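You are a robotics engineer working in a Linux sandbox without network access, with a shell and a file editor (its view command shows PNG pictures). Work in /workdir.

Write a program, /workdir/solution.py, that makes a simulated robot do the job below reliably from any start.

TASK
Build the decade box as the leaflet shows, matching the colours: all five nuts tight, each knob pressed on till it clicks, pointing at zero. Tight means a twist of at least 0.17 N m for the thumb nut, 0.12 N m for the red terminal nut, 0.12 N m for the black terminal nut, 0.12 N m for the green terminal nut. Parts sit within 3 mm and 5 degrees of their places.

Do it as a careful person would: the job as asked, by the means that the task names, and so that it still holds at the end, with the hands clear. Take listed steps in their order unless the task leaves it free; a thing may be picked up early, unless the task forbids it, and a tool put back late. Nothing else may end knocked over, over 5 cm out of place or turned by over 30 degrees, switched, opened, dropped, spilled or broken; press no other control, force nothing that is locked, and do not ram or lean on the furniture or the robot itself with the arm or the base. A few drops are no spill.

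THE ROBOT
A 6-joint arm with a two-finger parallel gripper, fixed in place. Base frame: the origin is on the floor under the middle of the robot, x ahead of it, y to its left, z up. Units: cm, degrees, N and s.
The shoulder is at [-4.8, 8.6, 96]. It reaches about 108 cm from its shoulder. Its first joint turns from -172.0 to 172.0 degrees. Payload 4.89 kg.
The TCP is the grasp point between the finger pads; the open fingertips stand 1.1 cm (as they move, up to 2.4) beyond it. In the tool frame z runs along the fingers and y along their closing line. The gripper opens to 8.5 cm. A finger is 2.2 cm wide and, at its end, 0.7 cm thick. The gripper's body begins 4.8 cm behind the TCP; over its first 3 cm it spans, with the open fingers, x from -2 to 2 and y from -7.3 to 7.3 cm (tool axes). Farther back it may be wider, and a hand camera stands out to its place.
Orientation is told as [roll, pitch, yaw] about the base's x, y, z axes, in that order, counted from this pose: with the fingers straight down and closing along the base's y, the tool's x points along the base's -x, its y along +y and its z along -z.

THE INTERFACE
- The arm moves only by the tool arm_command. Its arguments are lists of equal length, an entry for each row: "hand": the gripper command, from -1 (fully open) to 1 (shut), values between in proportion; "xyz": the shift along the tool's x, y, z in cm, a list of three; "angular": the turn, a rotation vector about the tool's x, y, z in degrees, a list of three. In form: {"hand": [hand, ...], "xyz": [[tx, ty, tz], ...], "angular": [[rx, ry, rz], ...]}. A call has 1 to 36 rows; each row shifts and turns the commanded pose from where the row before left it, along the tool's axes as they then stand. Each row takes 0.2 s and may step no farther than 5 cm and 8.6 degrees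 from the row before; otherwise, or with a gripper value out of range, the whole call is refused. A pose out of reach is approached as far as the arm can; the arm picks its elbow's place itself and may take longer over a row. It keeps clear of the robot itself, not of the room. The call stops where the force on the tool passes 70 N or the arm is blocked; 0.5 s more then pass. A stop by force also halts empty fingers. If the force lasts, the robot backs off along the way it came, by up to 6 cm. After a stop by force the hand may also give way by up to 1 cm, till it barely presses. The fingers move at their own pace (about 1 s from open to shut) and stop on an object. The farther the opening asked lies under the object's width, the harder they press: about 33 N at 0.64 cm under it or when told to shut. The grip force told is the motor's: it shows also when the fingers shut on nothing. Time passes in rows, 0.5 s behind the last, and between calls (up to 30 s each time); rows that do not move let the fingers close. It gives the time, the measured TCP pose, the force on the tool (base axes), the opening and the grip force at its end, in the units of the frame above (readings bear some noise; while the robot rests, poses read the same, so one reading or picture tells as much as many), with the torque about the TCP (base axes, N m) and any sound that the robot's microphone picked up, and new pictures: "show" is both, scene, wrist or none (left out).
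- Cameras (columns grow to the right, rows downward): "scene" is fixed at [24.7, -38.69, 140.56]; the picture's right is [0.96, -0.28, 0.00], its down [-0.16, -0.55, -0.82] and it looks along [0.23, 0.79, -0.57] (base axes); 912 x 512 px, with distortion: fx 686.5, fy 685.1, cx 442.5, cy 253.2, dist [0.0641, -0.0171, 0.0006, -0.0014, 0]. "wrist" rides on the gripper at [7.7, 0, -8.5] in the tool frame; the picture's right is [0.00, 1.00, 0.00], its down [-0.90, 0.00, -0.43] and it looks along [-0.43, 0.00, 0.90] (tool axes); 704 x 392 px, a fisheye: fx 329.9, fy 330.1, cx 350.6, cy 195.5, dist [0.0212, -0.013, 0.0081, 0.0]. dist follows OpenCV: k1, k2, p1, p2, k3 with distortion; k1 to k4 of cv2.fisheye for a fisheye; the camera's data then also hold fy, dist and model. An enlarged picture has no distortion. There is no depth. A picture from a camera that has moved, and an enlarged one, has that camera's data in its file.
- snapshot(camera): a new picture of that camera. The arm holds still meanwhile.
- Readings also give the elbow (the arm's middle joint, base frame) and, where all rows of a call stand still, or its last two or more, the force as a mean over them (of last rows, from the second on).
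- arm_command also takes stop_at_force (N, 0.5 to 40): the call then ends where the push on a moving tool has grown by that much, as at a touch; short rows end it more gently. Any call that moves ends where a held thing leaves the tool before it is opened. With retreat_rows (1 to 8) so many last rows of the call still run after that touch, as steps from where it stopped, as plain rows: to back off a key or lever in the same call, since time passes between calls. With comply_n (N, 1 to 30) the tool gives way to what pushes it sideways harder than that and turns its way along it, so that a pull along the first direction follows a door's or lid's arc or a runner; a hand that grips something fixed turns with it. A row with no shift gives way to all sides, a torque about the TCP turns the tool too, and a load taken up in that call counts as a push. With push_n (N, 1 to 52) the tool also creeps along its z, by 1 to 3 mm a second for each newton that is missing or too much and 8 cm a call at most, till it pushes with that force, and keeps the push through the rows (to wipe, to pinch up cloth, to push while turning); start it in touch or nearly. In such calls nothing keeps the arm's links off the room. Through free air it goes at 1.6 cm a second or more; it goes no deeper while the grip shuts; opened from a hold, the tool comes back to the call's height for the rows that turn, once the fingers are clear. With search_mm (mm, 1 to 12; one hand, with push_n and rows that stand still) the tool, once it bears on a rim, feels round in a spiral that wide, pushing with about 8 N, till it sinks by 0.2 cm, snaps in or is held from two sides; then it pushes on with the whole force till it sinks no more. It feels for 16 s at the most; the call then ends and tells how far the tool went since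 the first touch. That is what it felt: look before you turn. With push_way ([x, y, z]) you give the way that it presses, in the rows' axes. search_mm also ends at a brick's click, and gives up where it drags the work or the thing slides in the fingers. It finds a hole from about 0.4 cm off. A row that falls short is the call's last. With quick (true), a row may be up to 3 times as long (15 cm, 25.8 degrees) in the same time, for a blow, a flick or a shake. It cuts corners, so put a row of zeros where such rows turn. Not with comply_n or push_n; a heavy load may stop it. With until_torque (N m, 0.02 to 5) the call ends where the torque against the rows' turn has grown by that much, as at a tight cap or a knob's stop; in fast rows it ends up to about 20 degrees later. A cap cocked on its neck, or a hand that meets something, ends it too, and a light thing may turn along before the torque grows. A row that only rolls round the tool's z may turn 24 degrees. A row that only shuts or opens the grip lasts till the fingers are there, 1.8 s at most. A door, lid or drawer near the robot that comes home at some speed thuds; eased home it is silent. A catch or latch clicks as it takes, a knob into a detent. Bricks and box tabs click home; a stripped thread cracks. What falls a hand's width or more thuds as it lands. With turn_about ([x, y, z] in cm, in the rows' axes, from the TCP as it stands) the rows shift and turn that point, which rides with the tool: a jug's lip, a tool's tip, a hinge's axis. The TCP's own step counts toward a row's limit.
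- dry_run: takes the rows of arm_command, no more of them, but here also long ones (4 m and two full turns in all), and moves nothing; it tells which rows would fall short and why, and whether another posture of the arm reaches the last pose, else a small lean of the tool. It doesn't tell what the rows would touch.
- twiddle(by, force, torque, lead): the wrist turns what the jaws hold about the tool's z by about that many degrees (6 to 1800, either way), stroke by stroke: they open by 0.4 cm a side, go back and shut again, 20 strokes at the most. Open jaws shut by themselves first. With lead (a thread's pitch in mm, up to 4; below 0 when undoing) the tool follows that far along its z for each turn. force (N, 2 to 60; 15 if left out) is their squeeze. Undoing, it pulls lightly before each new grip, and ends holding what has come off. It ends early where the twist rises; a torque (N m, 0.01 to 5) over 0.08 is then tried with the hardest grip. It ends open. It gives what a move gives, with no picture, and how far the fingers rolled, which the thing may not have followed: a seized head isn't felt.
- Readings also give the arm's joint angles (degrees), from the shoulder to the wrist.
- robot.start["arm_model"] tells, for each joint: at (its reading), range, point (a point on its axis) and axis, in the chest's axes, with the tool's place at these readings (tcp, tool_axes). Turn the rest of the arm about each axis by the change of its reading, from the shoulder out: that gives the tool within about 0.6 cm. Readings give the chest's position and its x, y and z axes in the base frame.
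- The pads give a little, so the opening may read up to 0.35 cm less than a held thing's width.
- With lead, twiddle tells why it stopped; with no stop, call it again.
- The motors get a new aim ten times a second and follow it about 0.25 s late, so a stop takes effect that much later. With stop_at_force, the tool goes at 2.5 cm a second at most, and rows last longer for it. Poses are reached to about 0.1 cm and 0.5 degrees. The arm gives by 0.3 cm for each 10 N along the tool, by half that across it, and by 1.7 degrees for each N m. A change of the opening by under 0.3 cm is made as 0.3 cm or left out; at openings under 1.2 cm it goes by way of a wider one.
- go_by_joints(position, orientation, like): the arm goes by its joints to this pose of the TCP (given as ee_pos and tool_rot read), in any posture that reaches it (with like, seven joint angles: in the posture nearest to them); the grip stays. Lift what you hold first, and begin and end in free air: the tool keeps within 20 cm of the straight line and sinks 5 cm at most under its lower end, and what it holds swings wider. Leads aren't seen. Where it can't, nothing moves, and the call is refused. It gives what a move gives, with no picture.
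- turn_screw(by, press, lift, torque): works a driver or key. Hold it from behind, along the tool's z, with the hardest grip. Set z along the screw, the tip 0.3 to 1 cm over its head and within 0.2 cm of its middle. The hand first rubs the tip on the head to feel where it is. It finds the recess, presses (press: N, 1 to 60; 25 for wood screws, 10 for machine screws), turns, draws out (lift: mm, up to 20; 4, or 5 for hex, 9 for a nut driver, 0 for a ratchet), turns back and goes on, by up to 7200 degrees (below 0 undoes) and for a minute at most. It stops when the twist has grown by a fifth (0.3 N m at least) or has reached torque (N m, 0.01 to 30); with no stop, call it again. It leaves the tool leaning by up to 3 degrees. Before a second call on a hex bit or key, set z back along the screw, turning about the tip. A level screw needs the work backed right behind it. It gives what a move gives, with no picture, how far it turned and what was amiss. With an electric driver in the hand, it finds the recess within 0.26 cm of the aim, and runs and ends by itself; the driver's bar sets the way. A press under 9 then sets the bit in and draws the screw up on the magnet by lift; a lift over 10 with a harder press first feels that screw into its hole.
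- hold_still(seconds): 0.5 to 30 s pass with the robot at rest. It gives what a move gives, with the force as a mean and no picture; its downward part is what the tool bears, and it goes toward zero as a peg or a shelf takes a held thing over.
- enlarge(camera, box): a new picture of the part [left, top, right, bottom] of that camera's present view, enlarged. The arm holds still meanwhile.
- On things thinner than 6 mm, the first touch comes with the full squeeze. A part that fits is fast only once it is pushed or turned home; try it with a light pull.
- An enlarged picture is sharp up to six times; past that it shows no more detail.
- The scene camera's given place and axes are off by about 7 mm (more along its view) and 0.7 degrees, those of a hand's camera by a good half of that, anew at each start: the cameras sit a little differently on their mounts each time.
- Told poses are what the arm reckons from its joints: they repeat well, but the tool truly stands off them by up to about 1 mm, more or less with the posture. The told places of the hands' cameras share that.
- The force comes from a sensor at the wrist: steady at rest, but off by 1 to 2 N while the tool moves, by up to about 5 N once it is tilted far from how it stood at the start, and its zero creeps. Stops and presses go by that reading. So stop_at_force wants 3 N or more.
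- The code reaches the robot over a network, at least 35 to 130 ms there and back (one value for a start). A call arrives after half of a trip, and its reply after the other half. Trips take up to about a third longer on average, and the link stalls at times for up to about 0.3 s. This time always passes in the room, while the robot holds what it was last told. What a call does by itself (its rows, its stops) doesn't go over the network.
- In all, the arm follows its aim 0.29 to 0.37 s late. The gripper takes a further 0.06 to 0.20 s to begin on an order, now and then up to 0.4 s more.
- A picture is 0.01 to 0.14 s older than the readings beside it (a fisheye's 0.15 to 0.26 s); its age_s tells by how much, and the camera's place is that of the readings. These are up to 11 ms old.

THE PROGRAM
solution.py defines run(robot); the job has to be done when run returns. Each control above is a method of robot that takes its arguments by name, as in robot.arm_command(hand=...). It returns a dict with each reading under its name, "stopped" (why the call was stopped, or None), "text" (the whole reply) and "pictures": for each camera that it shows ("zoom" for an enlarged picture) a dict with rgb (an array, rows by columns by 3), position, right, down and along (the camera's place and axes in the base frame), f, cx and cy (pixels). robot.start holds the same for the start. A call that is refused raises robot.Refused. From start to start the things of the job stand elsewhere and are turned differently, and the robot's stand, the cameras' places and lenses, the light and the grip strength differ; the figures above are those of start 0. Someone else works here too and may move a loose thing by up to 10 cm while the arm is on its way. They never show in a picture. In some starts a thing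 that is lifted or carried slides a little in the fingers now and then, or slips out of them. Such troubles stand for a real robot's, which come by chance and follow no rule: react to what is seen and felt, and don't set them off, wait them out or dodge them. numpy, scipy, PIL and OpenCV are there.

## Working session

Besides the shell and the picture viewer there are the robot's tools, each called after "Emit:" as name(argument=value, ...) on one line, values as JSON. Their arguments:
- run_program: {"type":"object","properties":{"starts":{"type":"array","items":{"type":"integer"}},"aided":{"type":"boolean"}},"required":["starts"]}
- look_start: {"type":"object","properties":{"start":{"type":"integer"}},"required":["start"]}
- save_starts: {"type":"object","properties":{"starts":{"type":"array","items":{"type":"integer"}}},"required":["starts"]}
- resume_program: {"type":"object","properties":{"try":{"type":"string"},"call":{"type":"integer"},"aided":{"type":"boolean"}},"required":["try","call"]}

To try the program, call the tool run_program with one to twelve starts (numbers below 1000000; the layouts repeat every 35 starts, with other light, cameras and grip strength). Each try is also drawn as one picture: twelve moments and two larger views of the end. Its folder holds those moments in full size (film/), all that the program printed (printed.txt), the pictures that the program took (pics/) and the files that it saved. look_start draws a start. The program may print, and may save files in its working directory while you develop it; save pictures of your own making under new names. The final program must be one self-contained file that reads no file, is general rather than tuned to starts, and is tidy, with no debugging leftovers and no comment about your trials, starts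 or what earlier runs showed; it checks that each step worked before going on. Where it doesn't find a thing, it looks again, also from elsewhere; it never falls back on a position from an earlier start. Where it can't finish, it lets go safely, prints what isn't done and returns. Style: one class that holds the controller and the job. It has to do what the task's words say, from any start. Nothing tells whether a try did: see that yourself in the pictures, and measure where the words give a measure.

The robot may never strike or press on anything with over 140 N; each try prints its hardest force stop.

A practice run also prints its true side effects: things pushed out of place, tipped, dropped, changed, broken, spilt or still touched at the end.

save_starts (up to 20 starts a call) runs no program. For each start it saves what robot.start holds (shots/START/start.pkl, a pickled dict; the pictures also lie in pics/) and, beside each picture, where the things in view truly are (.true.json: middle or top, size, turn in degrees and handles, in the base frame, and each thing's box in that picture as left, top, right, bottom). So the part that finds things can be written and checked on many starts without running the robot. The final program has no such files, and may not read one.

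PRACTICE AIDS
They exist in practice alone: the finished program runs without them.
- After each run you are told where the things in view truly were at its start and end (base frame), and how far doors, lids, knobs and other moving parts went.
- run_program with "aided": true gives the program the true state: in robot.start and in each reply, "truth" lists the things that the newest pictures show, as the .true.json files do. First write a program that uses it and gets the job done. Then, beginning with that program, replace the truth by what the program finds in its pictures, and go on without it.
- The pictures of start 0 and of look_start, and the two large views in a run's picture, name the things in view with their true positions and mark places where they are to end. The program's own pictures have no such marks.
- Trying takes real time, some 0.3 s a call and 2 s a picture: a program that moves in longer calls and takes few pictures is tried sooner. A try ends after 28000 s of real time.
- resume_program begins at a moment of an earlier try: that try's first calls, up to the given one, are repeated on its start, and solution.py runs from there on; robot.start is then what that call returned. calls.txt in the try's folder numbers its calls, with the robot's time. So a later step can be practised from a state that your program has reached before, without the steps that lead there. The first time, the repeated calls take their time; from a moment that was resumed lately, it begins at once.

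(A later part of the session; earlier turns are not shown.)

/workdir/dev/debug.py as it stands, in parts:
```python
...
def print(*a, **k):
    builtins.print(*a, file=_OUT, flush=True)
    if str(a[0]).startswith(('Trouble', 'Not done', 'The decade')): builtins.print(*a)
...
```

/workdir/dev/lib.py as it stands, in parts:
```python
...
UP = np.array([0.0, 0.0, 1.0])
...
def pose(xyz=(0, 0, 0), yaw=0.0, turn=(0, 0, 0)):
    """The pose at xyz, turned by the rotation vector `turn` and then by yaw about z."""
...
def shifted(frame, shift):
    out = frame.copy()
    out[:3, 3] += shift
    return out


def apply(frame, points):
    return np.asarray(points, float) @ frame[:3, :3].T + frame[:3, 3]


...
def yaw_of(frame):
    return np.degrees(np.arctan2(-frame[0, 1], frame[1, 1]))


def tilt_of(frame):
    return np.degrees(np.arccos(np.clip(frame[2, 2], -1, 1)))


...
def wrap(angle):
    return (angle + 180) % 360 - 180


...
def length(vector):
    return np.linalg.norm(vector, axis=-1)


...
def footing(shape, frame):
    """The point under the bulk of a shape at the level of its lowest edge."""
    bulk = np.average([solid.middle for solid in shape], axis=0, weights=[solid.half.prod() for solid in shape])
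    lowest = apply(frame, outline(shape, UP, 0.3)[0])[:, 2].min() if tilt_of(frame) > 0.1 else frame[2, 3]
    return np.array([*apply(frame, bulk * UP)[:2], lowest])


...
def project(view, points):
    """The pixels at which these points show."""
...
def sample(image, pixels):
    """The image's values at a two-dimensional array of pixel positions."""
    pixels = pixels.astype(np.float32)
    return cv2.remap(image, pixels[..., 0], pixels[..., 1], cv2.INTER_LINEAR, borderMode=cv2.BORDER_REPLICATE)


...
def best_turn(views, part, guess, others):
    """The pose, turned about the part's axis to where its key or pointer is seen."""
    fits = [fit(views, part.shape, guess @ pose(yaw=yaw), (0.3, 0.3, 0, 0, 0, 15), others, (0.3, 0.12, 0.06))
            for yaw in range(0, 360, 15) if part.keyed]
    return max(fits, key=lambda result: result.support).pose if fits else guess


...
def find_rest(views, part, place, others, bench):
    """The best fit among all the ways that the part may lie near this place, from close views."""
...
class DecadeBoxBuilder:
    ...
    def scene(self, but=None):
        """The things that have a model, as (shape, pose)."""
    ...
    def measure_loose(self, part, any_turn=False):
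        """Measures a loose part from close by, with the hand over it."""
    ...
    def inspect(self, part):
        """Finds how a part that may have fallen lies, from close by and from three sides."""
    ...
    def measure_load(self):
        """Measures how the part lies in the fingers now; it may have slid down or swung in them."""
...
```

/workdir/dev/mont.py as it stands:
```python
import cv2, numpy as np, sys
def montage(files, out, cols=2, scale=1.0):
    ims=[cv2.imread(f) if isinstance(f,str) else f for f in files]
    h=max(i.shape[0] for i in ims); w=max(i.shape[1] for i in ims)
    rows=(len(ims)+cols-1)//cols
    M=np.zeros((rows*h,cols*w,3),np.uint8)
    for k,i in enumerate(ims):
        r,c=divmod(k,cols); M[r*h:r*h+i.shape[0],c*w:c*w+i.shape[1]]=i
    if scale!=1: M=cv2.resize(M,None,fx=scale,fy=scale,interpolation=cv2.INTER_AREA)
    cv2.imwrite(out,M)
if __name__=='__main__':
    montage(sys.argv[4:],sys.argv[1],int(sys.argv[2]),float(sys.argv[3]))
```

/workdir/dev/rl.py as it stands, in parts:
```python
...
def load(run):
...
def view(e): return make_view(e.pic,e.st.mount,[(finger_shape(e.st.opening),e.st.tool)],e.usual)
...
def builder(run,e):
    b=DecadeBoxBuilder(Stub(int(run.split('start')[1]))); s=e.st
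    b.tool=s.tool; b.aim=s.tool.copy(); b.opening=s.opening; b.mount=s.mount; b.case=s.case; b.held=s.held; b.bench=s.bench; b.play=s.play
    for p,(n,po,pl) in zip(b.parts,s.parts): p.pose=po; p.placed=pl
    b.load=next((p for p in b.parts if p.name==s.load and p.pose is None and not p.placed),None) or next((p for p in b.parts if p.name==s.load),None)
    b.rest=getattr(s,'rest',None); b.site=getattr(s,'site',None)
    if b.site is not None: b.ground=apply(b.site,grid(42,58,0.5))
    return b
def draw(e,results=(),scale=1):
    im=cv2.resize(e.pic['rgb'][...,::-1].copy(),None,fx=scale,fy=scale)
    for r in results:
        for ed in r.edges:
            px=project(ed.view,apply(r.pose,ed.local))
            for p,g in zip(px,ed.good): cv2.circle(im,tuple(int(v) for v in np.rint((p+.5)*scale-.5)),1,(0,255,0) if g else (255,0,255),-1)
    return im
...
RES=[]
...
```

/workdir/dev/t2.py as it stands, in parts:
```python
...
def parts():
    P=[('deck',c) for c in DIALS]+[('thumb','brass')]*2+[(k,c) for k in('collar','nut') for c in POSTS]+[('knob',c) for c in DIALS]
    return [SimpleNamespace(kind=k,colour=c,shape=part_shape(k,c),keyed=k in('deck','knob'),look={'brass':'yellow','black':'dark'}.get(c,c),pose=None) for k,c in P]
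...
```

```bash
cd /workdir; awk '/install green knob/{f=1} f{print} /install blue knob/{exit}' runs/031_start27/debug.txt | cut -c1-200 | head -70
```

```text
install green knob t 1192.7 #462
  pick green knob t 1192.7 #462
    grasp [43.407 53.095 76.805] yaw 67 lean 0 detours 0.0 w 2.50 crowd 0.00 stretch 53.8 roll -24 0.8s
      fit measure_loose 137 [-0.012 -0.023  0.   ] [ 0.    0.   12.98] share 0.98 205
      fit measure_loose 137 [-0.018 -0.019  0.   ] [ 0.    0.   -1.91] share 0.98 205
      fit measure_loose 137 [-0.021 -0.014  0.   ] [ 0.    0.   -2.39] share 0.87 205
      fit measure_loose 137 [-0.024 -0.009  0.   ] [ 0.    0.   -1.19] share 0.85 203
      fit measure_loose 137 [-0.026 -0.001  0.   ] [ 0.    0.   -1.88] share 0.86 204
      fit measure_loose 137 [-0.025  0.006  0.   ] [0.   0.   1.39] share 0.86 207
      fit measure_loose 137 [-0.023  0.012  0.   ] [0.   0.   1.65] share 0.86 208
      fit measure_loose 137 [-0.018  0.018  0.   ] [ 0.    0.   -1.78] share 0.83 220
      fit measure_loose 137 [-0.013  0.022  0.   ] [0.   0.   3.19] share 0.85 208
      fit measure_loose 137 [-0.009  0.024  0.   ] [0.  0.  5.1] share 0.84 209
      fit measure_loose 137 [0.    0.026 0.   ] [ 0.   0.  -1.8] share 0.85 209
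      fit measure_loose 137 [0.004 0.026 0.   ] [0.   0.   6.78] share 0.86 208
      fit measure_loose 137 [0.012 0.022 0.   ] [ 0.    0.   -2.02] share 0.86 209
      fit measure_loose 137 [0.018 0.018 0.   ] [0.   0.   0.86] share 0.86 211
      fit measure_loose 137 [0.023 0.013 0.   ] [0.   0.   1.23] share 0.83 218
      fit measure_loose 137 [0.024 0.008 0.   ] [0.   0.   1.88] share 0.86 208
      fit measure_loose 137 [0.026 0.001 0.   ] [0.   0.   4.47] share 0.84 206
      fit measure_loose 137 [ 0.025 -0.007  0.   ] [ 0.   0.  -0.9] share 0.87 204
      fit measure_loose 137 [ 0.022 -0.013  0.   ] [0.   0.   2.61] share 0.86 203
      fit measure_loose 137 [ 0.019 -0.018  0.   ] [0.   0.   1.05] share 0.86 204
      fit measure_loose 137 [ 0.013 -0.023  0.   ] [ 0.   0.  -1.1] share 0.88 204
      fit measure_loose 137 [ 0.008 -0.025  0.   ] [0.  0.  5.8] share 0.88 206
      fit measure_loose 137 [ 0.001 -0.026  0.   ] [0.   0.   1.05] share 0.85 207
      fit measure_loose 137 [-0.006 -0.025  0.   ] [0.  0.  6.2] share 0.89 208
      fit measure_loose 137 [-0.  0.  0.] [0.   0.   0.08] share 0.98 205
    grasp [43.494 53.172 76.805] yaw 148 lean 0 detours 0.0 w 2.50 crowd 0.00 stretch 53.9 roll -105 0.7s
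      fit measure_loose 138 [-0.035 -0.003  0.   ] [0.   0.   0.37] share 0.94 188
    held [0.023 0.    2.861] w 2.47 g 38.0
  lower_onto green knob t 1209.2 #469
      fit measure_case 139 [-0.005 -0.032  0.   ] [0. 0. 0.] share 0.95 358
      fit measure_case 139 [-0.005 -0.032  0.   ] [0. 0. 0.] share 0.95 358
      fit measure_load 140 [-0.043 -0.028  0.   ] [-0.    0.    0.61] share 0.88 166
      fit measure_load 140 [-0.028 -0.034  0.024] [ 0.18 -0.14  0.34] share 0.87 166
      fit measure_load 140 [0. 0. 0.] [0.   0.   0.02] share 0.87 114
      fit measure_load 140 [ 0.001 -0.     0.   ] [ -0.    -0.   -14.75] share 0.87 113
      fit measure_load 140 [ 0.001 -0.001  0.   ] [ 0.    0.   -5.29] share 0.71 123
      fit measure_load 140 [ 0.001 -0.001  0.   ] [ 0.  -0.  -0.7] share 0.76 125
      fit measure_load 140 [ 0. -0.  0.] [-0.    0.   -4.23] share 0.76 127
      fit measure_load 140 [ 0.001 -0.001  0.   ] [ 0.   -0.   -5.41] share 0.76 123
      fit measure_load 140 [-0.002 -0.     0.   ] [0.   0.   1.83] share 0.85 112
      fit measure_load 140 [-0.    -0.001  0.   ] [ 0.    0.   -1.49] share 0.78 113
      fit measure_load 140 [-0.001 -0.     0.   ] [0.   0.   4.33] share 0.77 115
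      fit measure_load 140 [-0.001 -0.001  0.   ] [-0.   -0.    1.62] share 0.80 115
      fit measure_load 140 [-0.001 -0.     0.   ] [-0.   -0.    3.46] share 0.83 114
      fit measure_load 140 [-0.001 -0.001  0.   ] [-0.   0.  -1.6] share 0.79 117
      fit measure_load 140 [-0.001 -0.001  0.   ] [-0.   -0.   -3.17] share 0.81 118
      fit measure_load 140 [-0. -0.  0.] [0.   0.   0.08] share 0.80 130
      fit measure_load 140 [-0.     0.001  0.   ] [0.   0.   4.42] share 0.78 131
      fit measure_load 140 [-0.001  0.     0.   ] [-0.    0.    1.87] share 0.77 132
      fit measure_load 140 [0. 0. 0.] [-0.   -0.    4.12] share 0.79 130
      fit measure_load 140 [0.    0.001 0.   ] [-0.   -0.   -0.31] share 0.84 128
      fit measure_load 140 [0.    0.001 0.   ] [-0.   -0.   -2.41] share 0.79 119
      fit measure_load 140 [0.001 0.001 0.   ] [ 0.   -0.    0.28] share 0.77 117
      fit measure_load 140 [0.001 0.001 0.   ] [-0.   -0.   -1.07] share 0.79 116
      fit measure_load 140 [ 0.001 -0.003  0.   ] [ 0.    0.   -1.14] share 0.76 130
      fit measure_load 140 [ 0.001 -0.001  0.   ] [ 0.    0.   -5.38] share 0.78 116
      fit measure_load 140 [-0.001 -0.001  0.   ] [-0.   -0.   14.67] share 0.85 114
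Trouble: the green knob points another way than it seemed to.
  take_stock green knob t 1214.4 #472
  put_down  t 1214.4 #472
    place [50.872 25.45  73.909] tilt 0 lean 0 2.8s
    #475 arm_command t 1229.0 [50.89, 25.48, 76.8] [-0.2, 0.0, 34.8] F [0.7, 1.2, 1.5] Tz -0.01 w 2.47 g 38.1   stopped in row 12: the force on the tool changed by as much as was asked
  survey  t 1235.7 #479
   case [62.024 39.467 73.909] -93.23178786944 [('green knob', [50.9, 25.4]), ('blue knob', [47.1, 58.9])]
install green knob t 1254.2 #485
  pick green knob t 1254.2 #485
  inspect green knob t 1254.2 #485
```

```bash
cd /workdir; grep -n "def best_turn" -A22 src/d_finding.py; grep -n "def find_rest" -A32 src/d_finding.py; grep -n "def deck_shape" -A14 src/b_models.py;  grep -n "def knob_shape" -A12 src/b_models.py; grep -c "points another" runs/02[5-9]*/debug.txt | grep -v ":0"; grep -c "wouldn't go" runs/02[5-9]*/debug.txt | grep -v ":0"; cd dev; cat > _a.py <<'P'
from rl import *
L=load('031_start25'); ims=[]
for i in (32,33,34): print(L[i].tag); ims.append(cv2.resize(draw(L[i]),(440,440)))
L=load('031_start27'); ims.append(cv2.resize(draw(L[140]),(440,440)))
cv2.imwrite('look.png',np.hstack(ims))
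P
python3 _a.py
```

```text
106:def find_rest(views, part, place, others, bench):
107-    """The best fit among all the ways that the part may lie near this place, from close views."""
108-    def merit(result):
109-        points = apply(result.pose, fill(part.shape))
110-        sunk = max(bench - points[:, 2].min(), -gaps(others, points).min())
111-        return result.support - 100 * max(0, sunk - 0.2)
112-
113-    guesses, reach = [], 0.7 * bounds(part.shape)[1]
114-    for rest in part.rests + part.leans:
115-        frames = turned(rest, place, 15, part.keyed)
116-        guesses += [match(views, part.shape, frames[i:i + 4], others, reach, reach / 9)
117-                    for i in range(0, len(frames), 4)]
118-    guesses = sorted(guesses, key=lambda guess: -guess[0])[:14]
119-    fits = [fit(views, part.shape, frame, (0.8, 0.8, 0.8, 15, 15, 15 * part.keyed), others,
120-                (0.5, 0.5, 0.3, 0.15, 0.08, 0.05), 0.15) for _, frame in guesses]
121-    return max(fits, key=merit)
122-
123-
124-def belief(part, score, frame):
125-    """Above zero where a sighting with this score is worth going to.
126-
127-    Near where a part fell, any spot of its colour is worth a closer look.
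128-    """
129-    at = footing(part.shape, frame)
130-    away = 0 if part.last_seen is None else length((at - part.last_seen)[:2])
131-    if part.upset and part.last_seen is not None and away < 12:
132-        score = max(score, 0.34 + score / 10)
133-    doubt = 0.12 * sum(length(at - other) < 2 for other in part.not_at) + np.interp(away, [0, 11, 25], [0, 0.03, 0.15])
134-    return score - doubt - (0.3 if part.upset else 0.37)
135-
136-
137-def find_parts(views, floor, parts, others):
138-    """Sets the pose of each of these parts that is found.
runs/025_start11/debug.txt:1
runs/025_start117/debug.txt:1
runs/026_start77/debug.txt:1
runs/026_start84/debug.txt:1
inspect
inspect
inspect
```

View /workdir/dev/look.png

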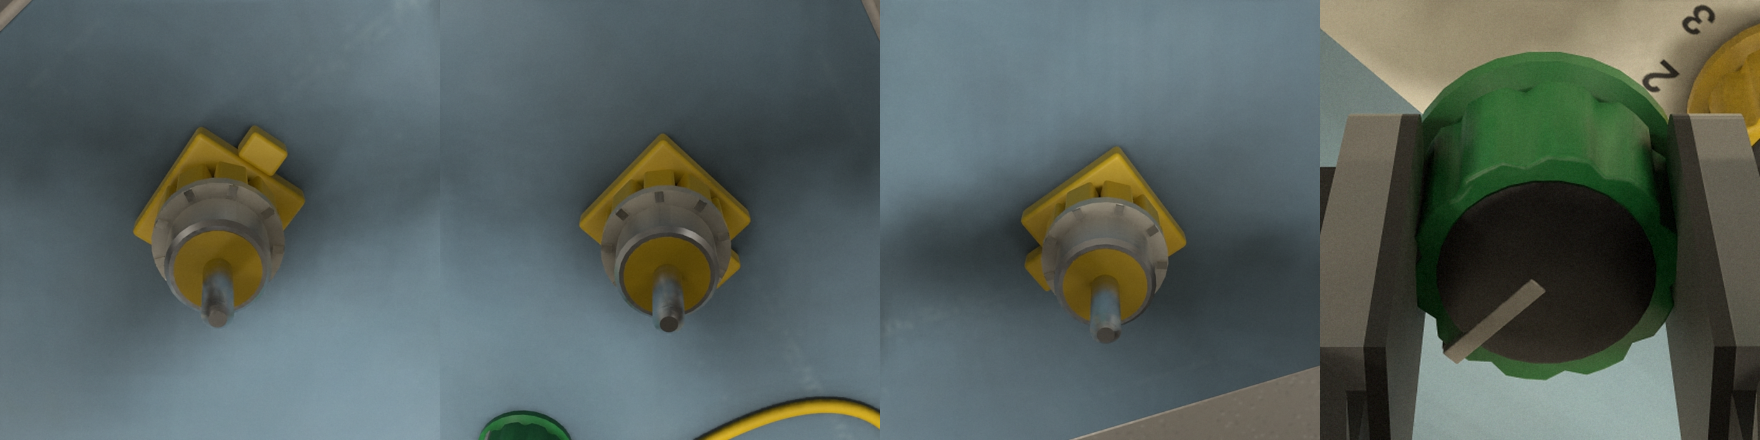

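```bash
cd /workdir; sed -n 1,105p src/d_finding.py; cat src/c_pictures.py; sed -n 1,124p src/b_models.py
```

```text
def likeness(view, shape, frame, others, offsets):
    """How much the view looks like the shape among the others, from -1 to 1, at each offset of its pose.

    The result is None where too little of the shape would be in sight.
    """
    middle, radius = bounds(shape)
    centre, eye, step = apply(frame, middle), view.frame[:3, 3], (radius + 0.3) / (14 if radius < 5 else 40)
    if not in_picture(view, project(view, centre)):
        return None
    plane = np.linalg.svd([centre - eye])[2][1:]
    points = centre + grid(radius + 0.3, radius + 0.3, step)[..., :2] @ plane
    paint, depth = cast([(shape, frame)], eye, rays_to(view, points.reshape(-1, 3)))
    inside = np.isfinite(depth)
    near = (ndimage.distance_transform_edt(~inside.reshape(points.shape[:2])) <= max(1.5, 0.4 / step)).ravel()
    points, paint, depth, inside = points.reshape(-1, 3)[near], paint[near], depth[near], inside[near]
    pixels = project(view, points)
    background, cover = cast([*others, *view.blinds], eye, rays_to(view, points))
    seen = in_picture(view, pixels) & np.where(inside, cover > depth, background != PAINT_NAMES.index("hand"))
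    if seen[inside].mean() < 0.6 or seen[~inside].mean() < 0.2:
        return None
    weights = seen * np.where(inside, 0.6 / seen[inside].sum(), 0.4 / seen[~inside].sum())
    shifts = project(view, centre + offsets) - project(view, centre)
    looks = looks_at(view, pixels[seen] + shifts[:, None])
    if (paint[inside] == PAINT_NAMES.index("black")).mean() > 0.6:
        looks[looks == LOOKS.index("shade")] = LOOKS.index("dark")
    behind = LIKENESS[background[seen], looks]
    evidence = LIKENESS[paint[seen], looks] - np.maximum(behind, 0) * np.isfinite(cover[seen])
    return np.where(inside[seen], evidence, behind) @ weights[seen]


def match(views, shape, frames, others, reach, step):
    """The best of these poses, shifted by up to `reach`, as (score, pose), on the views that agree best."""
    offsets, best = grid(reach, reach, step).reshape(-1, 3), (-1.0, frames[0])
    for frame in frames:
        scores = [likeness(view, shape, frame, others, offsets) for view in views]
        scores = [score for score in scores if score is not None]
        if scores:
            top = np.sort(scores, axis=0)[-4:]
            score = top.sum(axis=0) / max(len(top), min(len(views), 1.5))
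            if score.max() > best[0]:
                best = score.max(), shifted(frame, offsets[score.argmax()])
    return best


# ---------------------------------------------------------------- finding the things

def find_plate(views, shape, centre, face, look, rests=(np.eye(4),)):
    """The pose of the panel or the case, by its broad face that lies `face` above its origin, or None."""
    step, candidates = 0.5, []
    ground, cells = centre + grid(60, 60, step), grid(14, 14, step)
    for view in views:
        filled = shows(view, ground + face * UP, look).astype(np.float32)
        bare = shows(view, ground + face * UP, "bench").astype(np.float32)
        scores = []
        for yaw in range(0, 180, 6):
            outside = (abs(apply(pose(yaw=-yaw), cells))[..., :2] - (10.8, 5.4)).max(axis=2)
            body, rim = outside < 0, (outside > 0.5) & (outside < 2.5)
            scores.append(cv2.filter2D(filled, -1, body / body.sum() - rim / rim.sum())
                          + cv2.filter2D(bare, -1, 0.3 * rim / rim.sum() - body / body.sum()))
        score, turn = np.max(scores, axis=0), 6 * np.argmax(scores, axis=0)
        candidates += [(score[cell], ground[cell], turn[cell]) for cell in peaks(score, 25, 0.3)[:2]]
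    for _, place, yaw in sorted(candidates, key=lambda candidate: -candidate[0])[:5]:
        results = []
        for flip in (0, 180):
            frames = [pose(place, yaw + flip + change) @ rest for change in range(-6, 7, 3) for rest in rests]
            guess, tilt = match(views, shape, frames, (), 2.0, 0.5)[1], 15 * (len(rests) > 1)
            result = fit(views, shape, guess, (2, 2, 2, tilt, tilt, 6), (), (1.0, 1.0, 0.6, 0.3, 0.15), 0.4)
            results.append((colours_agree(views, result.pose, shape), result.share, result.pose))
        agreement, share, frame = max(results, key=lambda result: result[0] + result[1])
        if share > (0.28 if agreement > 0.3 else 0.55):
            return frame
    return None


def colours_agree(views, frame, shape):
    """The share of the shape's red, yellow and blue marks that the best view shows in their places."""
    marks = [solid for solid in shape if PAINT_NAMES[solid.paint] in ("red", "yellow", "blue")]
    across = grid(0.8, 0.8, 0.4).reshape(-1, 3) + UP
    return max(np.mean([shows(view, apply(frame, mark.middle + mark.half * across), PAINT_NAMES[mark.paint]).any()
                        for mark in marks]) for view in views)


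def turned(rest, place, step, keyed):
    """The poses of a part that rests in this way at this place, `step` degrees apart where that matters."""
    return [pose(place, yaw) @ rest for yaw in (range(0, 360, step) if keyed or 1 < tilt_of(rest) < 179 else [0])]


def identify(views, part, place, others):
    """How well the part, resting near this place, explains the views: (score up to 1, pose)."""
    frames = turned(part.rests[0], place, 30, part.keyed)[:3]
    if part.upset:
        frames += [frame for rest in part.rests[1:3] + part.leans[:1] for frame in turned(rest, place, 45, False)]
    coarse = 0.35 if part.kind == "deck" else 0.2
    score, frame = match(views, part.shape, frames, others, 6 * coarse, coarse)
    if score < 0.33:
        return score / 2, frame
    place, upright = footing(part.shape, frame), tilt_of(frame) < 1
    frames = [frame for rest in (part.rests[:1] if upright else part.rests[1:] + part.leans[:2])
              for frame in turned(rest, place, 15, part.keyed and upright)]
    score, frame = match(views, part.shape, frames, others, coarse if upright else 0.6, 0.1)
    slack = (0.5, 0.5, 0, 0, 0, 8 * part.keyed) if upright else (0.5, 0.5, 0.5, 8, 8, 0)
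    result = fit(views, part.shape, frame, slack, others, (0.3, 0.2), 0.25)
    return (score + result.share) / 2, result.pose


# ---------------------------------------------------------------- pictures

LOOKS = ("bench", "red", "yellow", "green", "blue", "shade", "dark", "light", "grey")
LIKENESS = np.array([                                   # how well each look suits each paint
    [-1, 1, -1, -1, -1, -0.3, 0.1, 0, 0.1],             # red
    [-1, -1, 1, -1, -1, -0.3, 0.1, 0, 0.1],             # yellow
    [-1, -1, -1, 1, -1, -0.1, 0.1, 0, 0.1],             # green
    [-1, -1, -1, -1, 1, -0.1, 0.1, 0, 0.1],             # blue
    [-1, -1, 1, -1, -1, -0.3, 0.1, 0, 0.1],             # brass
    [-1, -0.5, -0.5, -0.5, -0.5, 0.2, 1, 0, 0.5],       # black
    [-0.3, 0, 0, 0, 0, 0.5, 1, -0.3, 0.3],              # hole
    [-1, -0.3, -0.3, -0.3, -0.3, -0.5, -0.5, 1, 0.5],   # white
    [-0.3, 0, 0, 0, 0, 0.3, 0.5, 0.8, 0.8],             # metal
    [-1, -1, -1, 1, -1, 0, 0.3, -0.5, 0.3],             # board
    [-0.3, -1, -1, -0.5, -0.5, 1, 1, -0.5, 0.3],        # steel
    [1, -1, -1, -1, -1, 0.6, -0.7, -0.5, 0]])           # bench


def mat_colour(rgb, usual=None):
    """The colour of the bench mat: the bluest broad surface that isn't dark, or the usual if none is like it."""
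    pixels = rgb[::4, ::4].reshape(-1, 3) + 4.0
    red, green, blue = np.log(pixels).T
    cast_of = blue - red
    alike = (abs(green - red - 0.7 * cast_of) < 0.07) & (cast_of < 0.5) & (pixels[:, 0] < 250) & (pixels[:, 1] > 55)
    if usual is not None:
        alike &= cast_of > np.log(usual[2] / usual[0]) - 0.2
    if alike.mean() < 0.05:
        return np.array(PAINTS["bench"], float) if usual is None else usual
    alike &= green > np.percentile(green[alike], 50) - 0.4
    alike &= abs(cast_of - np.percentile(cast_of[alike], 70)) < 0.1
    unclipped = alike & (pixels[:, 2] <= max(250, np.percentile(pixels[alike, 2], 20)))
    return np.median(pixels[alike, 0]) * np.median(pixels[unclipped] / pixels[unclipped, :1], axis=0)


def classify(rgb, mat):
    """The look of each pixel, once exposure and colour cast are evened out on the bench mat."""
    rgb = cv2.GaussianBlur(rgb.astype(np.float32), (0, 0), 0.6) + 4
    ratio, clipped = rgb / mat, rgb > 252
    ratio = np.where(clipped & clipped[..., 2:], np.maximum(ratio, ratio[..., :1]), ratio)
    log_r, log_g, log_b = np.moveaxis(np.log(ratio), 2, 0)
    even = ratio * PAINTS["bench"]
    r, g, b = np.moveaxis(even, 2, 0)
    r = np.where(clipped[..., 0], np.maximum(r, g), r)
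    tint = np.hypot(log_r - log_g, log_b - log_g)
    plain = (tint < 0.11 - 0.1 * np.maximum(log_r, 0)) & (log_g > -0.45) & (log_g < 0.35) & ~clipped[..., 0]
    rules = [ndimage.binary_opening(plain, np.ones((3, 3))),
             (r > 1.3 * np.maximum(g, b) + 4) & (g - b < 0.35 * (r - b)),
             (np.minimum(r, g) > 1.3 * b + 5) & (r > 0.92 * g),
             g > 1.12 * np.maximum(r, b) + 3,
             (b > 1.27 * g + 5) & (b > 1.55 * r),
             (tint < 0.13) & (log_g < -0.3),
             even.max(axis=2) < 90,
             (even.min(axis=2) > 138) | (rgb.min(axis=2) > 235)]
    return np.select(rules, range(len(rules)), LOOKS.index("grey")).astype(np.uint8)


def make_view(picture, mount, blinds=(), usual_mat=None):
    """A picture with its camera's pose, corrected for how the camera sits on its mount."""
    left, _, right = np.linalg.svd(np.array([picture["right"], picture["down"], picture["along"]]).T)
    told = pose(picture["position"])
    told[:3, :3] = left @ right
    logs = np.log(cv2.GaussianBlur(picture["rgb"].astype(np.float32), (0, 0), 0.8) + 25)
    mat = mat_colour(picture["rgb"], usual_mat)
    return SimpleNamespace(told=told, frame=told @ mount, logs=logs, mat=mat, looks=classify(picture["rgb"], mat),
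                           focal=np.array([picture["f"], picture.get("fy", picture["f"])]),
                           centre=np.array([picture["cx"], picture["cy"]]), blinds=list(blinds),
                           fisheye=picture["dist"] if picture.get("model") == "fisheye" else None)


def project(view, points):
    """The pixels at which these points show."""
    local = apply(inverse(view.frame), points)
    flat = local[..., :2] / np.maximum(local[..., 2:], 1e-3)
    if view.fisheye is not None:
        r = np.maximum(length(flat), 1e-9)
        angle = np.arctan(r)
        flat *= (angle / r * np.polyval([*view.fisheye[::-1], 1], angle * angle))[..., None]
    return flat * view.focal + view.centre


def in_picture(view, pixels, margin=2):
    inside = ((pixels > margin) & (pixels < np.array(view.looks.shape[::-1]) - 1 - margin)).all(axis=-1)
    return inside if view.fisheye is None else inside & (length(pixels - view.centre) < 1.05 * view.focal[0])


def looks_at(view, pixels):
    rows, columns = view.looks.shape
    cells = np.rint(np.clip(pixels, 0, (columns - 1, rows - 1))).astype(int)
    return view.looks[cells[..., 1], cells[..., 0]]


def shows(view, points, *looks):
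    """Which of the points are seen against one of these looks."""
    pixels = project(view, points)
    return in_picture(view, pixels) & np.isin(looks_at(view, pixels), [LOOKS.index(look) for look in looks])


def sample(image, pixels):
    """The image's values at a two-dimensional array of pixel positions."""
    pixels = pixels.astype(np.float32)
    return cv2.remap(image, pixels[..., 0], pixels[..., 1], cv2.INTER_LINEAR, borderMode=cv2.BORDER_REPLICATE)


def rays_to(view, points):
    rays = points - view.frame[:3, 3]
    return rays / length(rays)[..., None]


def visible_edges(view, shape, frame, others, spacing):
    """The shape's edge points that should show as a change of colour in this view."""
    eye = view.frame[:3, 3]
    local, tangents = outline(shape, apply(inverse(frame), eye), spacing)
    points = apply(frame, local)
    across = np.cross(rays_to(view, points), tangents @ frame[:3, :3].T)
    across /= np.maximum(length(across), 1e-9)[:, None]
    scene = [(shape, frame), *others]
    paints = np.array([cast(scene, eye, rays_to(view, points + step * across))[0] for step in (-0.012, 0.012)])
    in_sight = cast(scene, eye, rays_to(view, points), shrink=0.005)[1] > length(points - eye)
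    change = PAINT_LOGS[paints[1]] - PAINT_LOGS[paints[0]]
    grey = change.mean(axis=1, keepdims=True)
    shiny, hidden = ((paints == PAINT_NAMES.index(paint)).any(axis=0) for paint in ("metal", "hand"))
    change -= grey * np.where(shiny, 1, np.where(length(change - grey) > 0.5, 0.85, 0))[:, None]
    keep = (length(change) > 0.45) & in_sight & ~hidden & in_picture(view, project(view, points), 6)
    normals = project(view, points + 0.01 * across) - project(view, points)
    return SimpleNamespace(view=view, local=local[keep], normals=normals[keep] / length(normals[keep])[:, None],
                           change=change[keep] / length(change[keep])[:, None])


def trace_edges(edges, frame, reach):
    """Looks within `reach` cm across each edge for the change of colour that is expected there."""
    view, points = edges.view, apply(frame, edges.local)
    edges.scale = length(points - view.frame[:3, 3]) / view.focal[0]
    pixels, span = project(view, points), reach / np.median(edges.scale) + 1.5
    steps = np.arange(-span - 1.5, span + 1.6, 0.5)
    strips = sample(view.logs, pixels[:, None] + steps[:, None] * edges.normals[:, None])
    profile = np.einsum("nsc,nc->ns", strips, edges.change)
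    rise, steps = profile[:, 6:] - profile[:, :-6], steps[3:-3]
    best = np.clip((rise * np.exp(-0.5 * (steps / span) ** 2)).argmax(axis=1), 1, len(steps) - 2)
    before, peak, after = (rise[np.arange(len(best)), best + i] for i in (-1, 0, 1))
    nudge = np.clip(0.5 * (before - after) / np.minimum(before - 2 * peak + after, -1e-6), -1, 1)
    edges.found = pixels + (steps[best] + 0.5 * nudge)[:, None] * edges.normals
    edges.clear = peak > 0.07


def edge_errors(edges, frame):
    misses = project(edges.view, apply(frame, edges.local)) - edges.found
    return (misses * edges.normals).sum(axis=1) * edges.scale


def fit(views, shape, guess, slack, others=(), reaches=(0.25, 0.12, 0.06, 0.04), spacing=0.1):
    """Refines a pose on the edges in the pictures.

    `slack` tells how far the guess may be off in x, y, z and in turns about these (the shape's axes).
    The result holds the pose, the share of the expected edges that were seen, and as its
    support the number of edge points that were seen less the number that were missed.
    """
    slack = np.array(slack, float)
    free, change = slack > 0, np.zeros(6)
    result = SimpleNamespace(pose=guess, share=0.0, support=-np.inf, edges=[])

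    def moved(values):
        change[free] = values
        return guess @ pose(change[:3], turn=change[3:])

    for reach in reaches:
        seen = [visible_edges(view, shape, result.pose, [*others, *view.blinds], spacing) for view in views]
        seen = [edges for edges in seen if len(edges.local) > 5]
        if not seen:
            return result
        for edges in seen:
            trace_edges(edges, result.pose, reach)
        soft = max(reach / 4, 0.012)

        def cost(values):
            errors = np.concatenate([edge_errors(e, moved(values))[e.clear] for e in seen]) / soft
            return np.concatenate([np.sign(errors) * np.sqrt(np.log1p(errors ** 2)), 3 * values / slack[free]])

        result.pose = moved(least_squares(cost, change[free], x_scale=slack[free], max_nfev=15).x)
    for edges in seen:
        edges.good = edges.clear & (abs(edge_errors(edges, result.pose)) < 0.03 + 0.7 * edges.scale)
    good = np.concatenate([edges.good for edges in seen])
    result.edges, result.share, result.support = seen, good.mean(), 2 * good.sum() - len(good)
    return result


def best_turn(views, part, guess, others):
    """The pose, turned about the part's axis to where its key or pointer is seen."""
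    fits = [fit(views, part.shape, guess @ pose(yaw=yaw), (0.3, 0.3, 0, 0, 0, 15), others, (0.3, 0.12, 0.06))
            for yaw in range(0, 360, 15) if part.keyed]
    return max(fits, key=lambda result: result.support).pose if fits else guess


# ---------------------------------------------------------------- models of the things

PAINTS = {"red": (175, 40, 35), "yellow": (200, 160, 30), "green": (35, 135, 65),
          "blue": (35, 70, 180), "brass": (170, 125, 25), "black": (48, 46, 46),
          "hole": (8, 8, 8), "white": (215, 212, 200), "metal": (130, 130, 130),
          "board": (45, 105, 60), "steel": (55, 68, 82), "bench": (112, 134, 145),
          "hand": (25, 25, 25)}
PAINT_NAMES = list(PAINTS)
PAINT_LOGS = np.log(np.array(list(PAINTS.values())) + 25.0)

DIALS = {"red": (-6.9, 2.2), "yellow": (-2.3, 2.2), "green": (2.3, 2.2), "blue": (6.9, 2.2)}
POSTS = {"red": (-4.2, -3.2), "black": (0.0, -3.2), "green": (4.2, -3.2)}
STUDS = [(-9.1, -3.6), (9.1, -3.6)]
HANDLES = [(-10.1, 2.2), (10.1, 2.2)]
BOARD_TOP, SEAT_TOP, RIM, PANEL_TOP, STUD_TOP, SHAFT_TOP, POST_TOP = 0.7, 1.2, 4.4, 4.6, 5.6, 6.0, 6.7
PANEL_REST, HANDLE_TOP = 1.4, 2.8
PITCH, THREAD = 0.08, 2160  # a nut's lead for each turn, and the degrees that it takes to run it down
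LEAFLET_SLOPE = 65          # the leaflets lean back and rise no more steeply than this
SLANTS = (0, -15, 15, -30, 30, -40, 40, -50)                # of the fingers to the axis of a part that stands
FALLEN_SLANTS = (40, 50, 70, 90, 110, 130, 140, 160, 180)   # and of one that doesn't

# For each kind: its width in the grip, the fingertips' height over its foot, and the height of its foot
# in the case where it meets its pin or seat, where it stops when lowered lightly, and where it is home.
KINDS = {"deck": dict(width=2.18, grip=2.4, meets=SEAT_TOP, stops=BOARD_TOP, home=BOARD_TOP),
         "panel": dict(width=0.6, grip=0.45, meets=POST_TOP, stops=RIM, home=RIM),
         "thumb nut": dict(width=2.38, grip=0.65, meets=STUD_TOP, stops=5.1, home=PANEL_TOP, tight=0.17),
         "collar": dict(width=1.87, grip=0.3, meets=POST_TOP, stops=PANEL_TOP, home=PANEL_TOP),
         "terminal nut": dict(width=1.79, grip=0.7, meets=POST_TOP, stops=6.3, home=5.8, tight=0.12),
         "knob": dict(width=2.5, grip=0.5, meets=SHAFT_TOP, stops=4.88, home=4.78)}


def disc(paint, radius, bottom, top, at=(0, 0)):
    return SimpleNamespace(round=True, paint=PAINT_NAMES.index(paint),
                           middle=np.array([*at, (bottom + top) / 2]),
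                           half=np.array([radius, radius, (top - bottom) / 2]))


def block(paint, half, bottom, top, at=(0, 0)):
    return SimpleNamespace(round=False, paint=PAINT_NAMES.index(paint),
                           middle=np.array([*at, (bottom + top) / 2]),
                           half=np.array([*half, (top - bottom) / 2]))


def part_shape(kind, colour):
    """A part that stands on its foot. A deck's key lies along -y, a knob points along +y."""
    if kind == "panel":
        return panel_shape()
    if kind == "deck":
        return [block(colour, (1.485, 1.485), 0.06, 0.7), block(colour, (0.48, 0.36), 0.06, 0.68, (0, -1.83)),
                disc(colour, 1.25, 0.7, 2.0), disc("white", 1.44, 2.0, 2.22),
                disc("metal", 1.08, 2.22, 3.44), disc(colour, 0.893, 3.44, 3.46),
                disc("metal", 0.297, 3.46, 5.25)]
    if kind == "knob":
        return [disc(colour, 1.385, 0.02, 0.25), disc(colour, 1.225, 0.25, 1.7), disc("black", 0.99, 1.72, 1.75),
                block("white", (0.09, 0.6), 1.76, 1.79, (0, 0.68)),
                block("metal", (0.085, 0.06), 0.25, 1.76, (0, 1.22)), disc("hole", 0.32, 0, 0.02)]
    foot, radius, top = {"collar": (0.02, 0.935, 1.2), "terminal nut": (0.32, 0.885, 2.08),
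                         "thumb nut": (0.6, 1.175, 1.61)}[kind]
    stem = [] if kind == "collar" else [disc("brass", 0.65, 0.02, foot)]
    return stem + [disc(colour, radius, foot, top), disc("hole", 0.278, 0, top + 0.02)]


def ways_to_rest(kind, shape):
    """How a part can rest over the origin: on its foot first, then on its side, top along x, or upside down."""
    if kind == "panel":
        return [pose([0, 0, height], turn=(tilt, 0, 0)) for height in (0, 2, 4) for tilt in (0, -12, 12, -24, 24)]
    ways = {"deck": [(92, 0), (92, 180), (92, 270), (112, 90)], "collar": [(90, 0)]}.get(kind, [(90, 0), (180, 0)])
    return [np.eye(4), *(tipped(shape, tilt, spin) for tilt, spin in ways)]


def ways_to_lean(kind, shape):
    """How a part may have come to lean on something, or to stop on an edge."""
    if kind == "deck":
        return [tipped(shape, tilt, spin) for tilt in (50, 25, 72) for spin in (0, 90, 180, 270)]
    return [tipped(shape, tilt, 0) for tilt in (45, 135)]


def tipped(shape, tilt, spin):
    """The pose of a shape that is spun about its axis, tipped towards x and set down on the origin."""
    frame = pose(turn=(0, tilt, 0)) @ pose(yaw=spin)
    return shifted(frame, -footing(shape, frame))


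def footing(shape, frame):
    """The point under the bulk of a shape at the level of its lowest edge."""
    bulk = np.average([solid.middle for solid in shape], axis=0, weights=[solid.half.prod() for solid in shape])
    lowest = apply(frame, outline(shape, UP, 0.3)[0])[:, 2].min() if tilt_of(frame) > 0.1 else frame[2, 3]
    return np.array([*apply(frame, bulk * UP)[:2], lowest])


def shape_at(shape, offset):
    return [SimpleNamespace(**{**vars(solid), "middle": solid.middle + offset}) for solid in shape]


def make_part(kind, colour, seat):
    """A part of the job; `seat` is its place in the case's frame."""
    shape = part_shape(kind, colour)
    return SimpleNamespace(
        kind=kind, name=f"{colour} {kind}", seat=seat, shape=shape, top=2 * bounds(shape)[0][2],
        rests=ways_to_rest(kind, shape), leans=ways_to_lean(kind, shape),
        look={"brass": "yellow", "black": "dark"}.get(colour, colour), keyed=kind in ("deck", "panel", "knob"),
        fastens=kind in ("thumb nut", "terminal nut", "knob"),
        pose=None,              # while it is loose
        upset=False,            # it may have fallen over, or onto something
        last_seen=None,         # where it last stood, or slipped out of the fingers
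        not_at=[],              # places where it was looked for in vain
        blocked=[],             # grips that the hand couldn't get to
        turned=0.0,             # how far a nut has been run down
        placed=False, fastened=False, done=False, **KINDS[kind])


def list_parts():
    """The parts in the leaflet's order."""
    return [*(make_part("deck", colour, at) for colour, at in DIALS.items()),
            make_part("panel", "white", (0, 0)),
            *(make_part("thumb nut", "brass", at) for at in STUDS),
            *(make_part(kind, colour, at) for kind in ("collar", "terminal nut") for colour, at in POSTS.items()),
            *(make_part("knob", colour, at) for colour, at in DIALS.items())]


def grip_at(tips, width, detours):
    """A grip with the fingertips at this pose; `detours` tells how often the part must then be put down."""
    return SimpleNamespace(tool=tips @ pose([0, 0, -fingertip(width)]), width=width, detours=detours)
```

```bash
cd /workdir/dev; cat > _a.py <<'P'
from rl import *
run='031_start25'; L=load(run); b=builder(run,L[32]); p=b.parts[1]
views=[view(L[i]) for i in (32,33,34)]; place=footing(p.shape,p.pose); others=b.scene(p)
r=find_rest(views,p,place,others,b.bench); print(r.pose[:3,3],yaw_of(r.pose),tilt_of(r.pose),r.share,r.support)
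g=shifted(r.pose,-(footing(p.shape,r.pose)[2]-b.bench)*UP); g=pose(footing(p.shape,g),yaw_of(g)); print(g[:3,3])
del RES[:]; best_turn(views,p,g,others)
for x in RES: print(x.pose[:3,3],'%.0f'%yaw_of(x.pose),'%.2f'%x.share,x.support,[(int(e.good.sum()),len(e.good)) for e in x.edges])
best=max(RES,key=lambda x:x.support); true=min(RES,key=lambda x:abs(wrap(yaw_of(x.pose)+164)))
rows=[]
for x in (best,true):
    rows.append(np.hstack([cv2.resize(draw(L[i],[SimpleNamespace(pose=x.pose,edges=[e])]),(600,600))[100:520] for i,e in zip((32,33,34),x.edges)]))
cv2.imwrite('look.png',np.vstack(rows))
P
python3 _a.py
```

```text
[34.543 47.691 73.705] -164.4527677429378 0.6715492862161205 0.6407766990291263 145
[34.531 47.676 73.931]
[34.487 47.619 73.931] -165 0.48 -29 [(70, 250), (194, 250), (99, 255)]
[34.489 47.619 73.931] -163 0.48 -37 [(39, 249), (216, 256), (105, 252)]
[34.476 47.621 73.931] -132 0.31 -297 [(29, 247), (133, 283), (75, 241)]
[34.483 47.631 73.931] -120 0.29 -343 [(41, 281), (106, 247), (81, 271)]
[34.478 47.624 73.931] -108 0.31 -286 [(34, 252), (124, 269), (75, 231)]
[34.488 47.63  73.931] -76 0.42 -114 [(60, 251), (153, 251), (101, 240)]
[34.477 47.619 73.931] -74 0.49 -14 [(57, 249), (190, 250), (117, 243)]
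[34.52  47.657 73.931] -71 0.37 -191 [(79, 253), (116, 251), (86, 249)]
[34.482 47.634 73.931] -40 0.32 -276 [(39, 249), (135, 279), (79, 254)]
[34.517 47.737 73.931] -31 0.32 -286 [(134, 285), (74, 243), (41, 256)]
[34.481 47.627 73.931] -17 0.30 -307 [(37, 258), (130, 278), (71, 247)]
[34.496 47.651 73.931] 13 0.39 -171 [(74, 251), (130, 252), (87, 250)]
[34.477 47.618 73.931] 16 0.46 -54 [(52, 246), (189, 250), (105, 250)]
[34.517 47.662 73.931] 19 0.37 -188 [(85, 247), (116, 251), (79, 250)]
[34.482 47.633 73.931] 50 0.31 -293 [(36, 236), (113, 269), (83, 252)]
[34.478 47.623 73.931] 63 0.32 -273 [(41, 272), (123, 244), (84, 253)]
[34.474 47.616 73.931] 72 0.34 -253 [(32, 245), (149, 284), (80, 246)]
[34.486 47.625 73.931] 105 0.43 -105 [(61, 258), (167, 256), (100, 247)]
[34.476 47.618 73.931] 106 0.47 -44 [(58, 254), (188, 253), (110, 249)]
[34.505 47.641 73.931] 108 0.39 -166 [(61, 258), (134, 252), (102, 250)]
[34.474 47.617 73.931] 138 0.31 -286 [(31, 247), (133, 270), (77, 251)]
[34.473 47.618 73.931] 152 0.32 -270 [(44, 272), (122, 234), (79, 254)]
[34.476 47.615 73.931] 164 0.33 -257 [(31, 254), (145, 270), (81, 247)]
[34.487 47.619 73.931] -166 0.46 -61 [(62, 251), (185, 252), (102, 256)]
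```

View /workdir/dev/look.png

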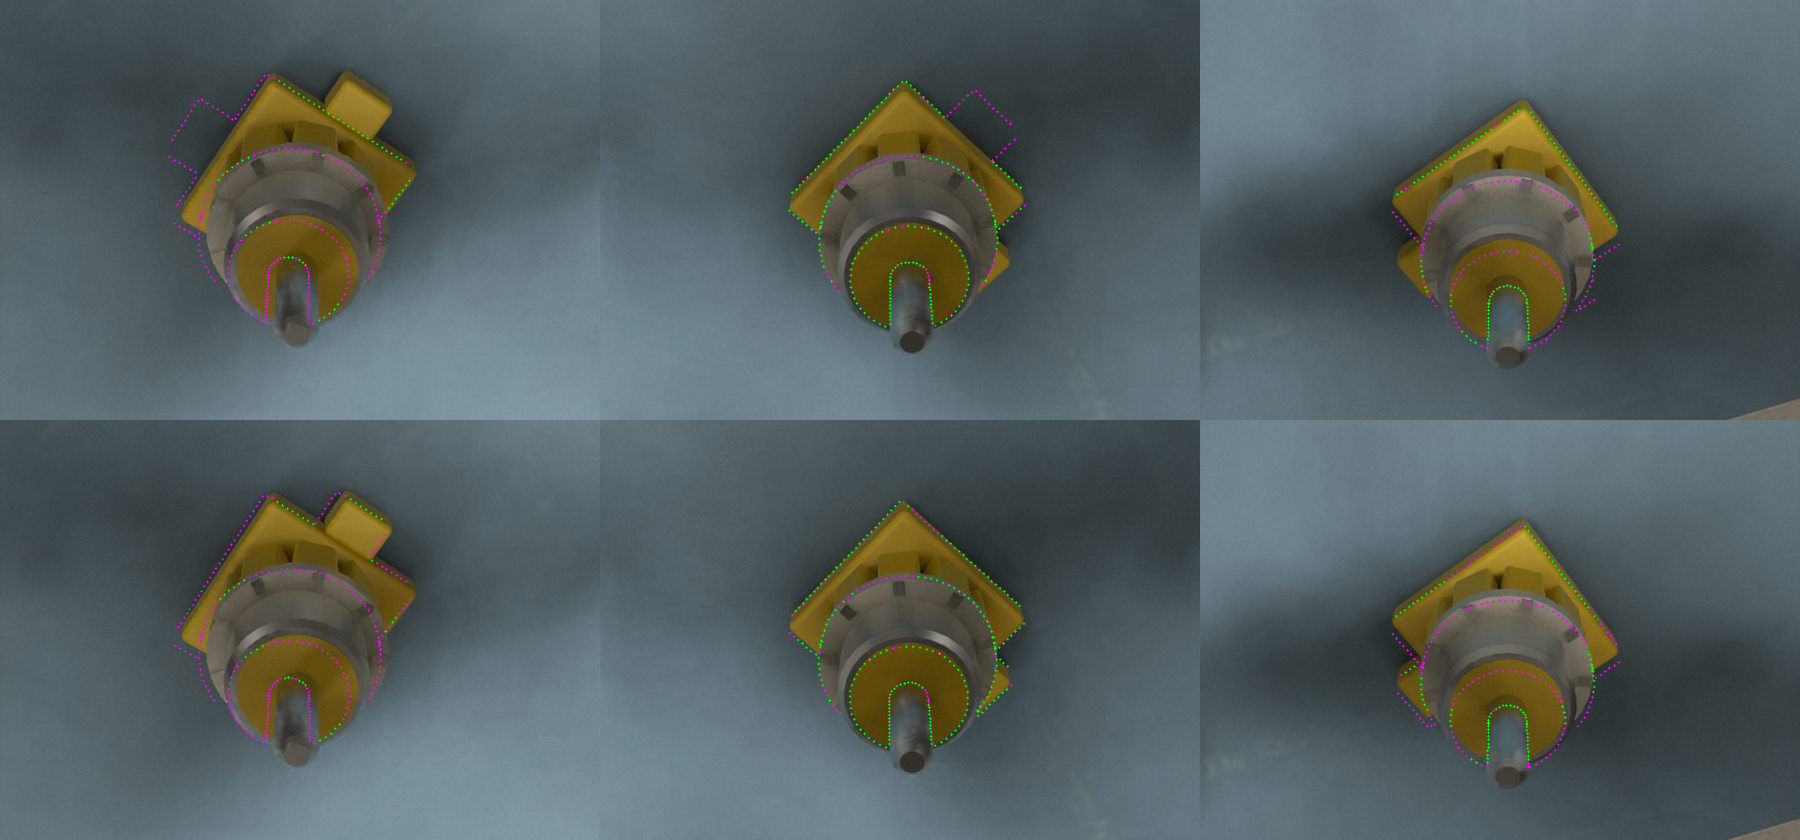

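```bash
cd /workdir/dev; cat > t10.py <<'P'
# collects the fits of all logged best_turn calls: python3 t10.py runs... -> /tmp/turns/RUN.pkl
from rl import *
import multiprocessing as mp, os
def contrast(edges, frame, reach):
    view, points = edges.view, apply(frame, edges.local)
    scale = length(points - view.frame[:3, 3]) / view.focal[0]
    pixels, span = project(view, points), reach / np.median(scale) + 1.5
    steps = np.arange(-span - 1.5, span + 1.6, 0.5)
    strips = sample(view.logs, pixels[:, None] + steps[:, None] * edges.normals[:, None])
    profile = np.einsum("nsc,nc->ns", strips, edges.change)
    return (profile[:, 6:] - profile[:, :-6]).max(axis=1)
class Done(Exception): pass
def one(run):
    L=load(run); out=[]
    def spy(views,part,guess,others):
        del RES[:]; BT(views,part,guess,others)
        if part.keyed:
            fits=[dict(yaw=yaw_of(x.pose),support=x.support,local=np.concatenate([e.local for e in x.edges]),good=np.concatenate([e.good for e in x.edges]),c06=np.concatenate([contrast(e,x.pose,.06) for e in x.edges]),c15=np.concatenate([contrast(e,x.pose,.15) for e in x.edges])) for x in RES if x.edges]
            truth=[t['yaw'] for t in L[i].truth or [] if all(n in t['name'] for n in part.name.split())]
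            out.append(dict(run=run,i=i,tag=L[i].tag,name=part.name,fits=fits,guess=yaw_of(guess),truth=truth))
        raise Done
    BT=lib.best_turn; lib.best_turn=spy; seen=set(); i=0
    try:
      while i<len(L):
        e=L[i]; b=builder(run,e); it=iter(L[i:]); b.zoom_on=lambda *a:view(next(it)); b.travel=lambda *a,**k:None
        cur=next((p for p in b.parts if not p.placed),None); step=3 if e.tag=='inspect' else 1
        try:
            if cur is None or cur.kind not in('deck','knob'): pass
            elif e.tag=='measure_loose' and cur.name not in seen: seen.add(cur.name); b.measure_loose(cur,True)
            elif e.tag=='measure_load' and cur.kind=='knob': b.measure_load()
            elif e.tag=='inspect' and cur.pose is not None: seen.add(cur.name); b.inspect(cur)
        except (Done,RuntimeError): pass
        i+=step
    finally: lib.best_turn=BT
    pickle.dump(out,open(f'/tmp/turns/{run}.pkl','wb')); return run,len(out)
if __name__=='__main__':
    os.makedirs('/tmp/turns',exist_ok=True)
    for s in mp.Pool(2).imap(one,sys.argv[1:]): print(s,flush=True)
P
OMP_NUM_THREADS=1 python3 t10.py $(cd ../runs; ls -d 031_* 026_* 029_* 027_* 025_* | sort -r | grep -v 027_start25) > /tmp/t10.txt 2>&1; cat /tmp/t10.txt | tr '\n' ' '
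```

```text
Still running in the background as job /tmp/bash_jobs.1000/70d6f1f4fe12 (pid 11753).
```

```bash
cd /workdir/dev; wc -l /tmp/t10.txt; ls /tmp/turns | wc -l; cat > t11.py <<'P'
from rl import *
import glob
D=[d for f in sorted(glob.glob('/tmp/turns/*.pkl')) for d in pickle.load(open(f,'rb'))]
def ramp(c,lo,hi): return np.clip((c-lo)/(hi-lo),0,1)*2-1
S={'support':lambda f:f['support'],
 'c15 .07-.25':lambda f:ramp(f['c15'],.07,.25).sum(),
 'c15 .1-.4':lambda f:ramp(f['c15'],.1,.4).sum(),
 'c06 .1-.4':lambda f:ramp(f['c06'],.1,.4).sum(),
 'c15 .1-.6':lambda f:ramp(f['c15'],.1,.6).sum(),
 'c06 .1-.6':lambda f:ramp(f['c06'],.1,.6).sum(),
 'c15 0-1':lambda f:ramp(f['c15'],0,1).sum(),
 'c15 miss':lambda f:(ramp(f['c15'],.07,.3)-1).sum(),
 'c06 miss':lambda f:(ramp(f['c06'],.07,.3)-1).sum(),
 'c15 miss.5':lambda f:(ramp(f['c15'],.07,.3)-.5).sum(),
 'c06 miss.5':lambda f:(ramp(f['c06'],.07,.3)-.5).sum(),
 'c15 mean':lambda f:200*ramp(f['c15'],.07,.4).mean(),
 'c06 mean':lambda f:200*ramp(f['c06'],.07,.4).mean(),
}
for d in D:
    votes=[max(d['fits'],key=s)['yaw'] for s in S.values()]
    d['true']=max(votes,key=lambda v:sum(abs(wrap(v-w))<12 for w in votes)); d['kind']=d['name'].split()[1]+' '+d['tag']
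    if d['truth'] and abs(wrap(d['truth'][0]-d['true']))>12: print('truth differs',d['run'],d['i'],d['kind'],d['truth'],d['true'])
for kind in sorted({d['kind'] for d in D}):
    print(kind,sum(d['kind']==kind for d in D))
    for n,s in S.items():
        m=[]
        for d in D:
            if d['kind']!=kind: continue
            a=[s(f) for f in d['fits'] if abs(wrap(f['yaw']-d['true']))<10]; w=[s(f) for f in d['fits'] if abs(wrap(f['yaw']-d['true']))>=20]
            m.append(max(a)-max(w))
        m=np.sort(m); print('   %-12s'%n,np.round(m[:6]),'median %.0f'%np.median(m))
P
OMP_NUM_THREADS=1 python3 t11.py
```

```text
41 /tmp/t10.txt
43Traceback (most recent call last):
  File "/workdir/dev/t11.py", line 20, in <module>
    votes=[max(d['fits'],key=s)['yaw'] for s in S.values()]
           ~~~^^^^^^^^^^^^^^^^^
ValueError: max() iterable argument is empty
```

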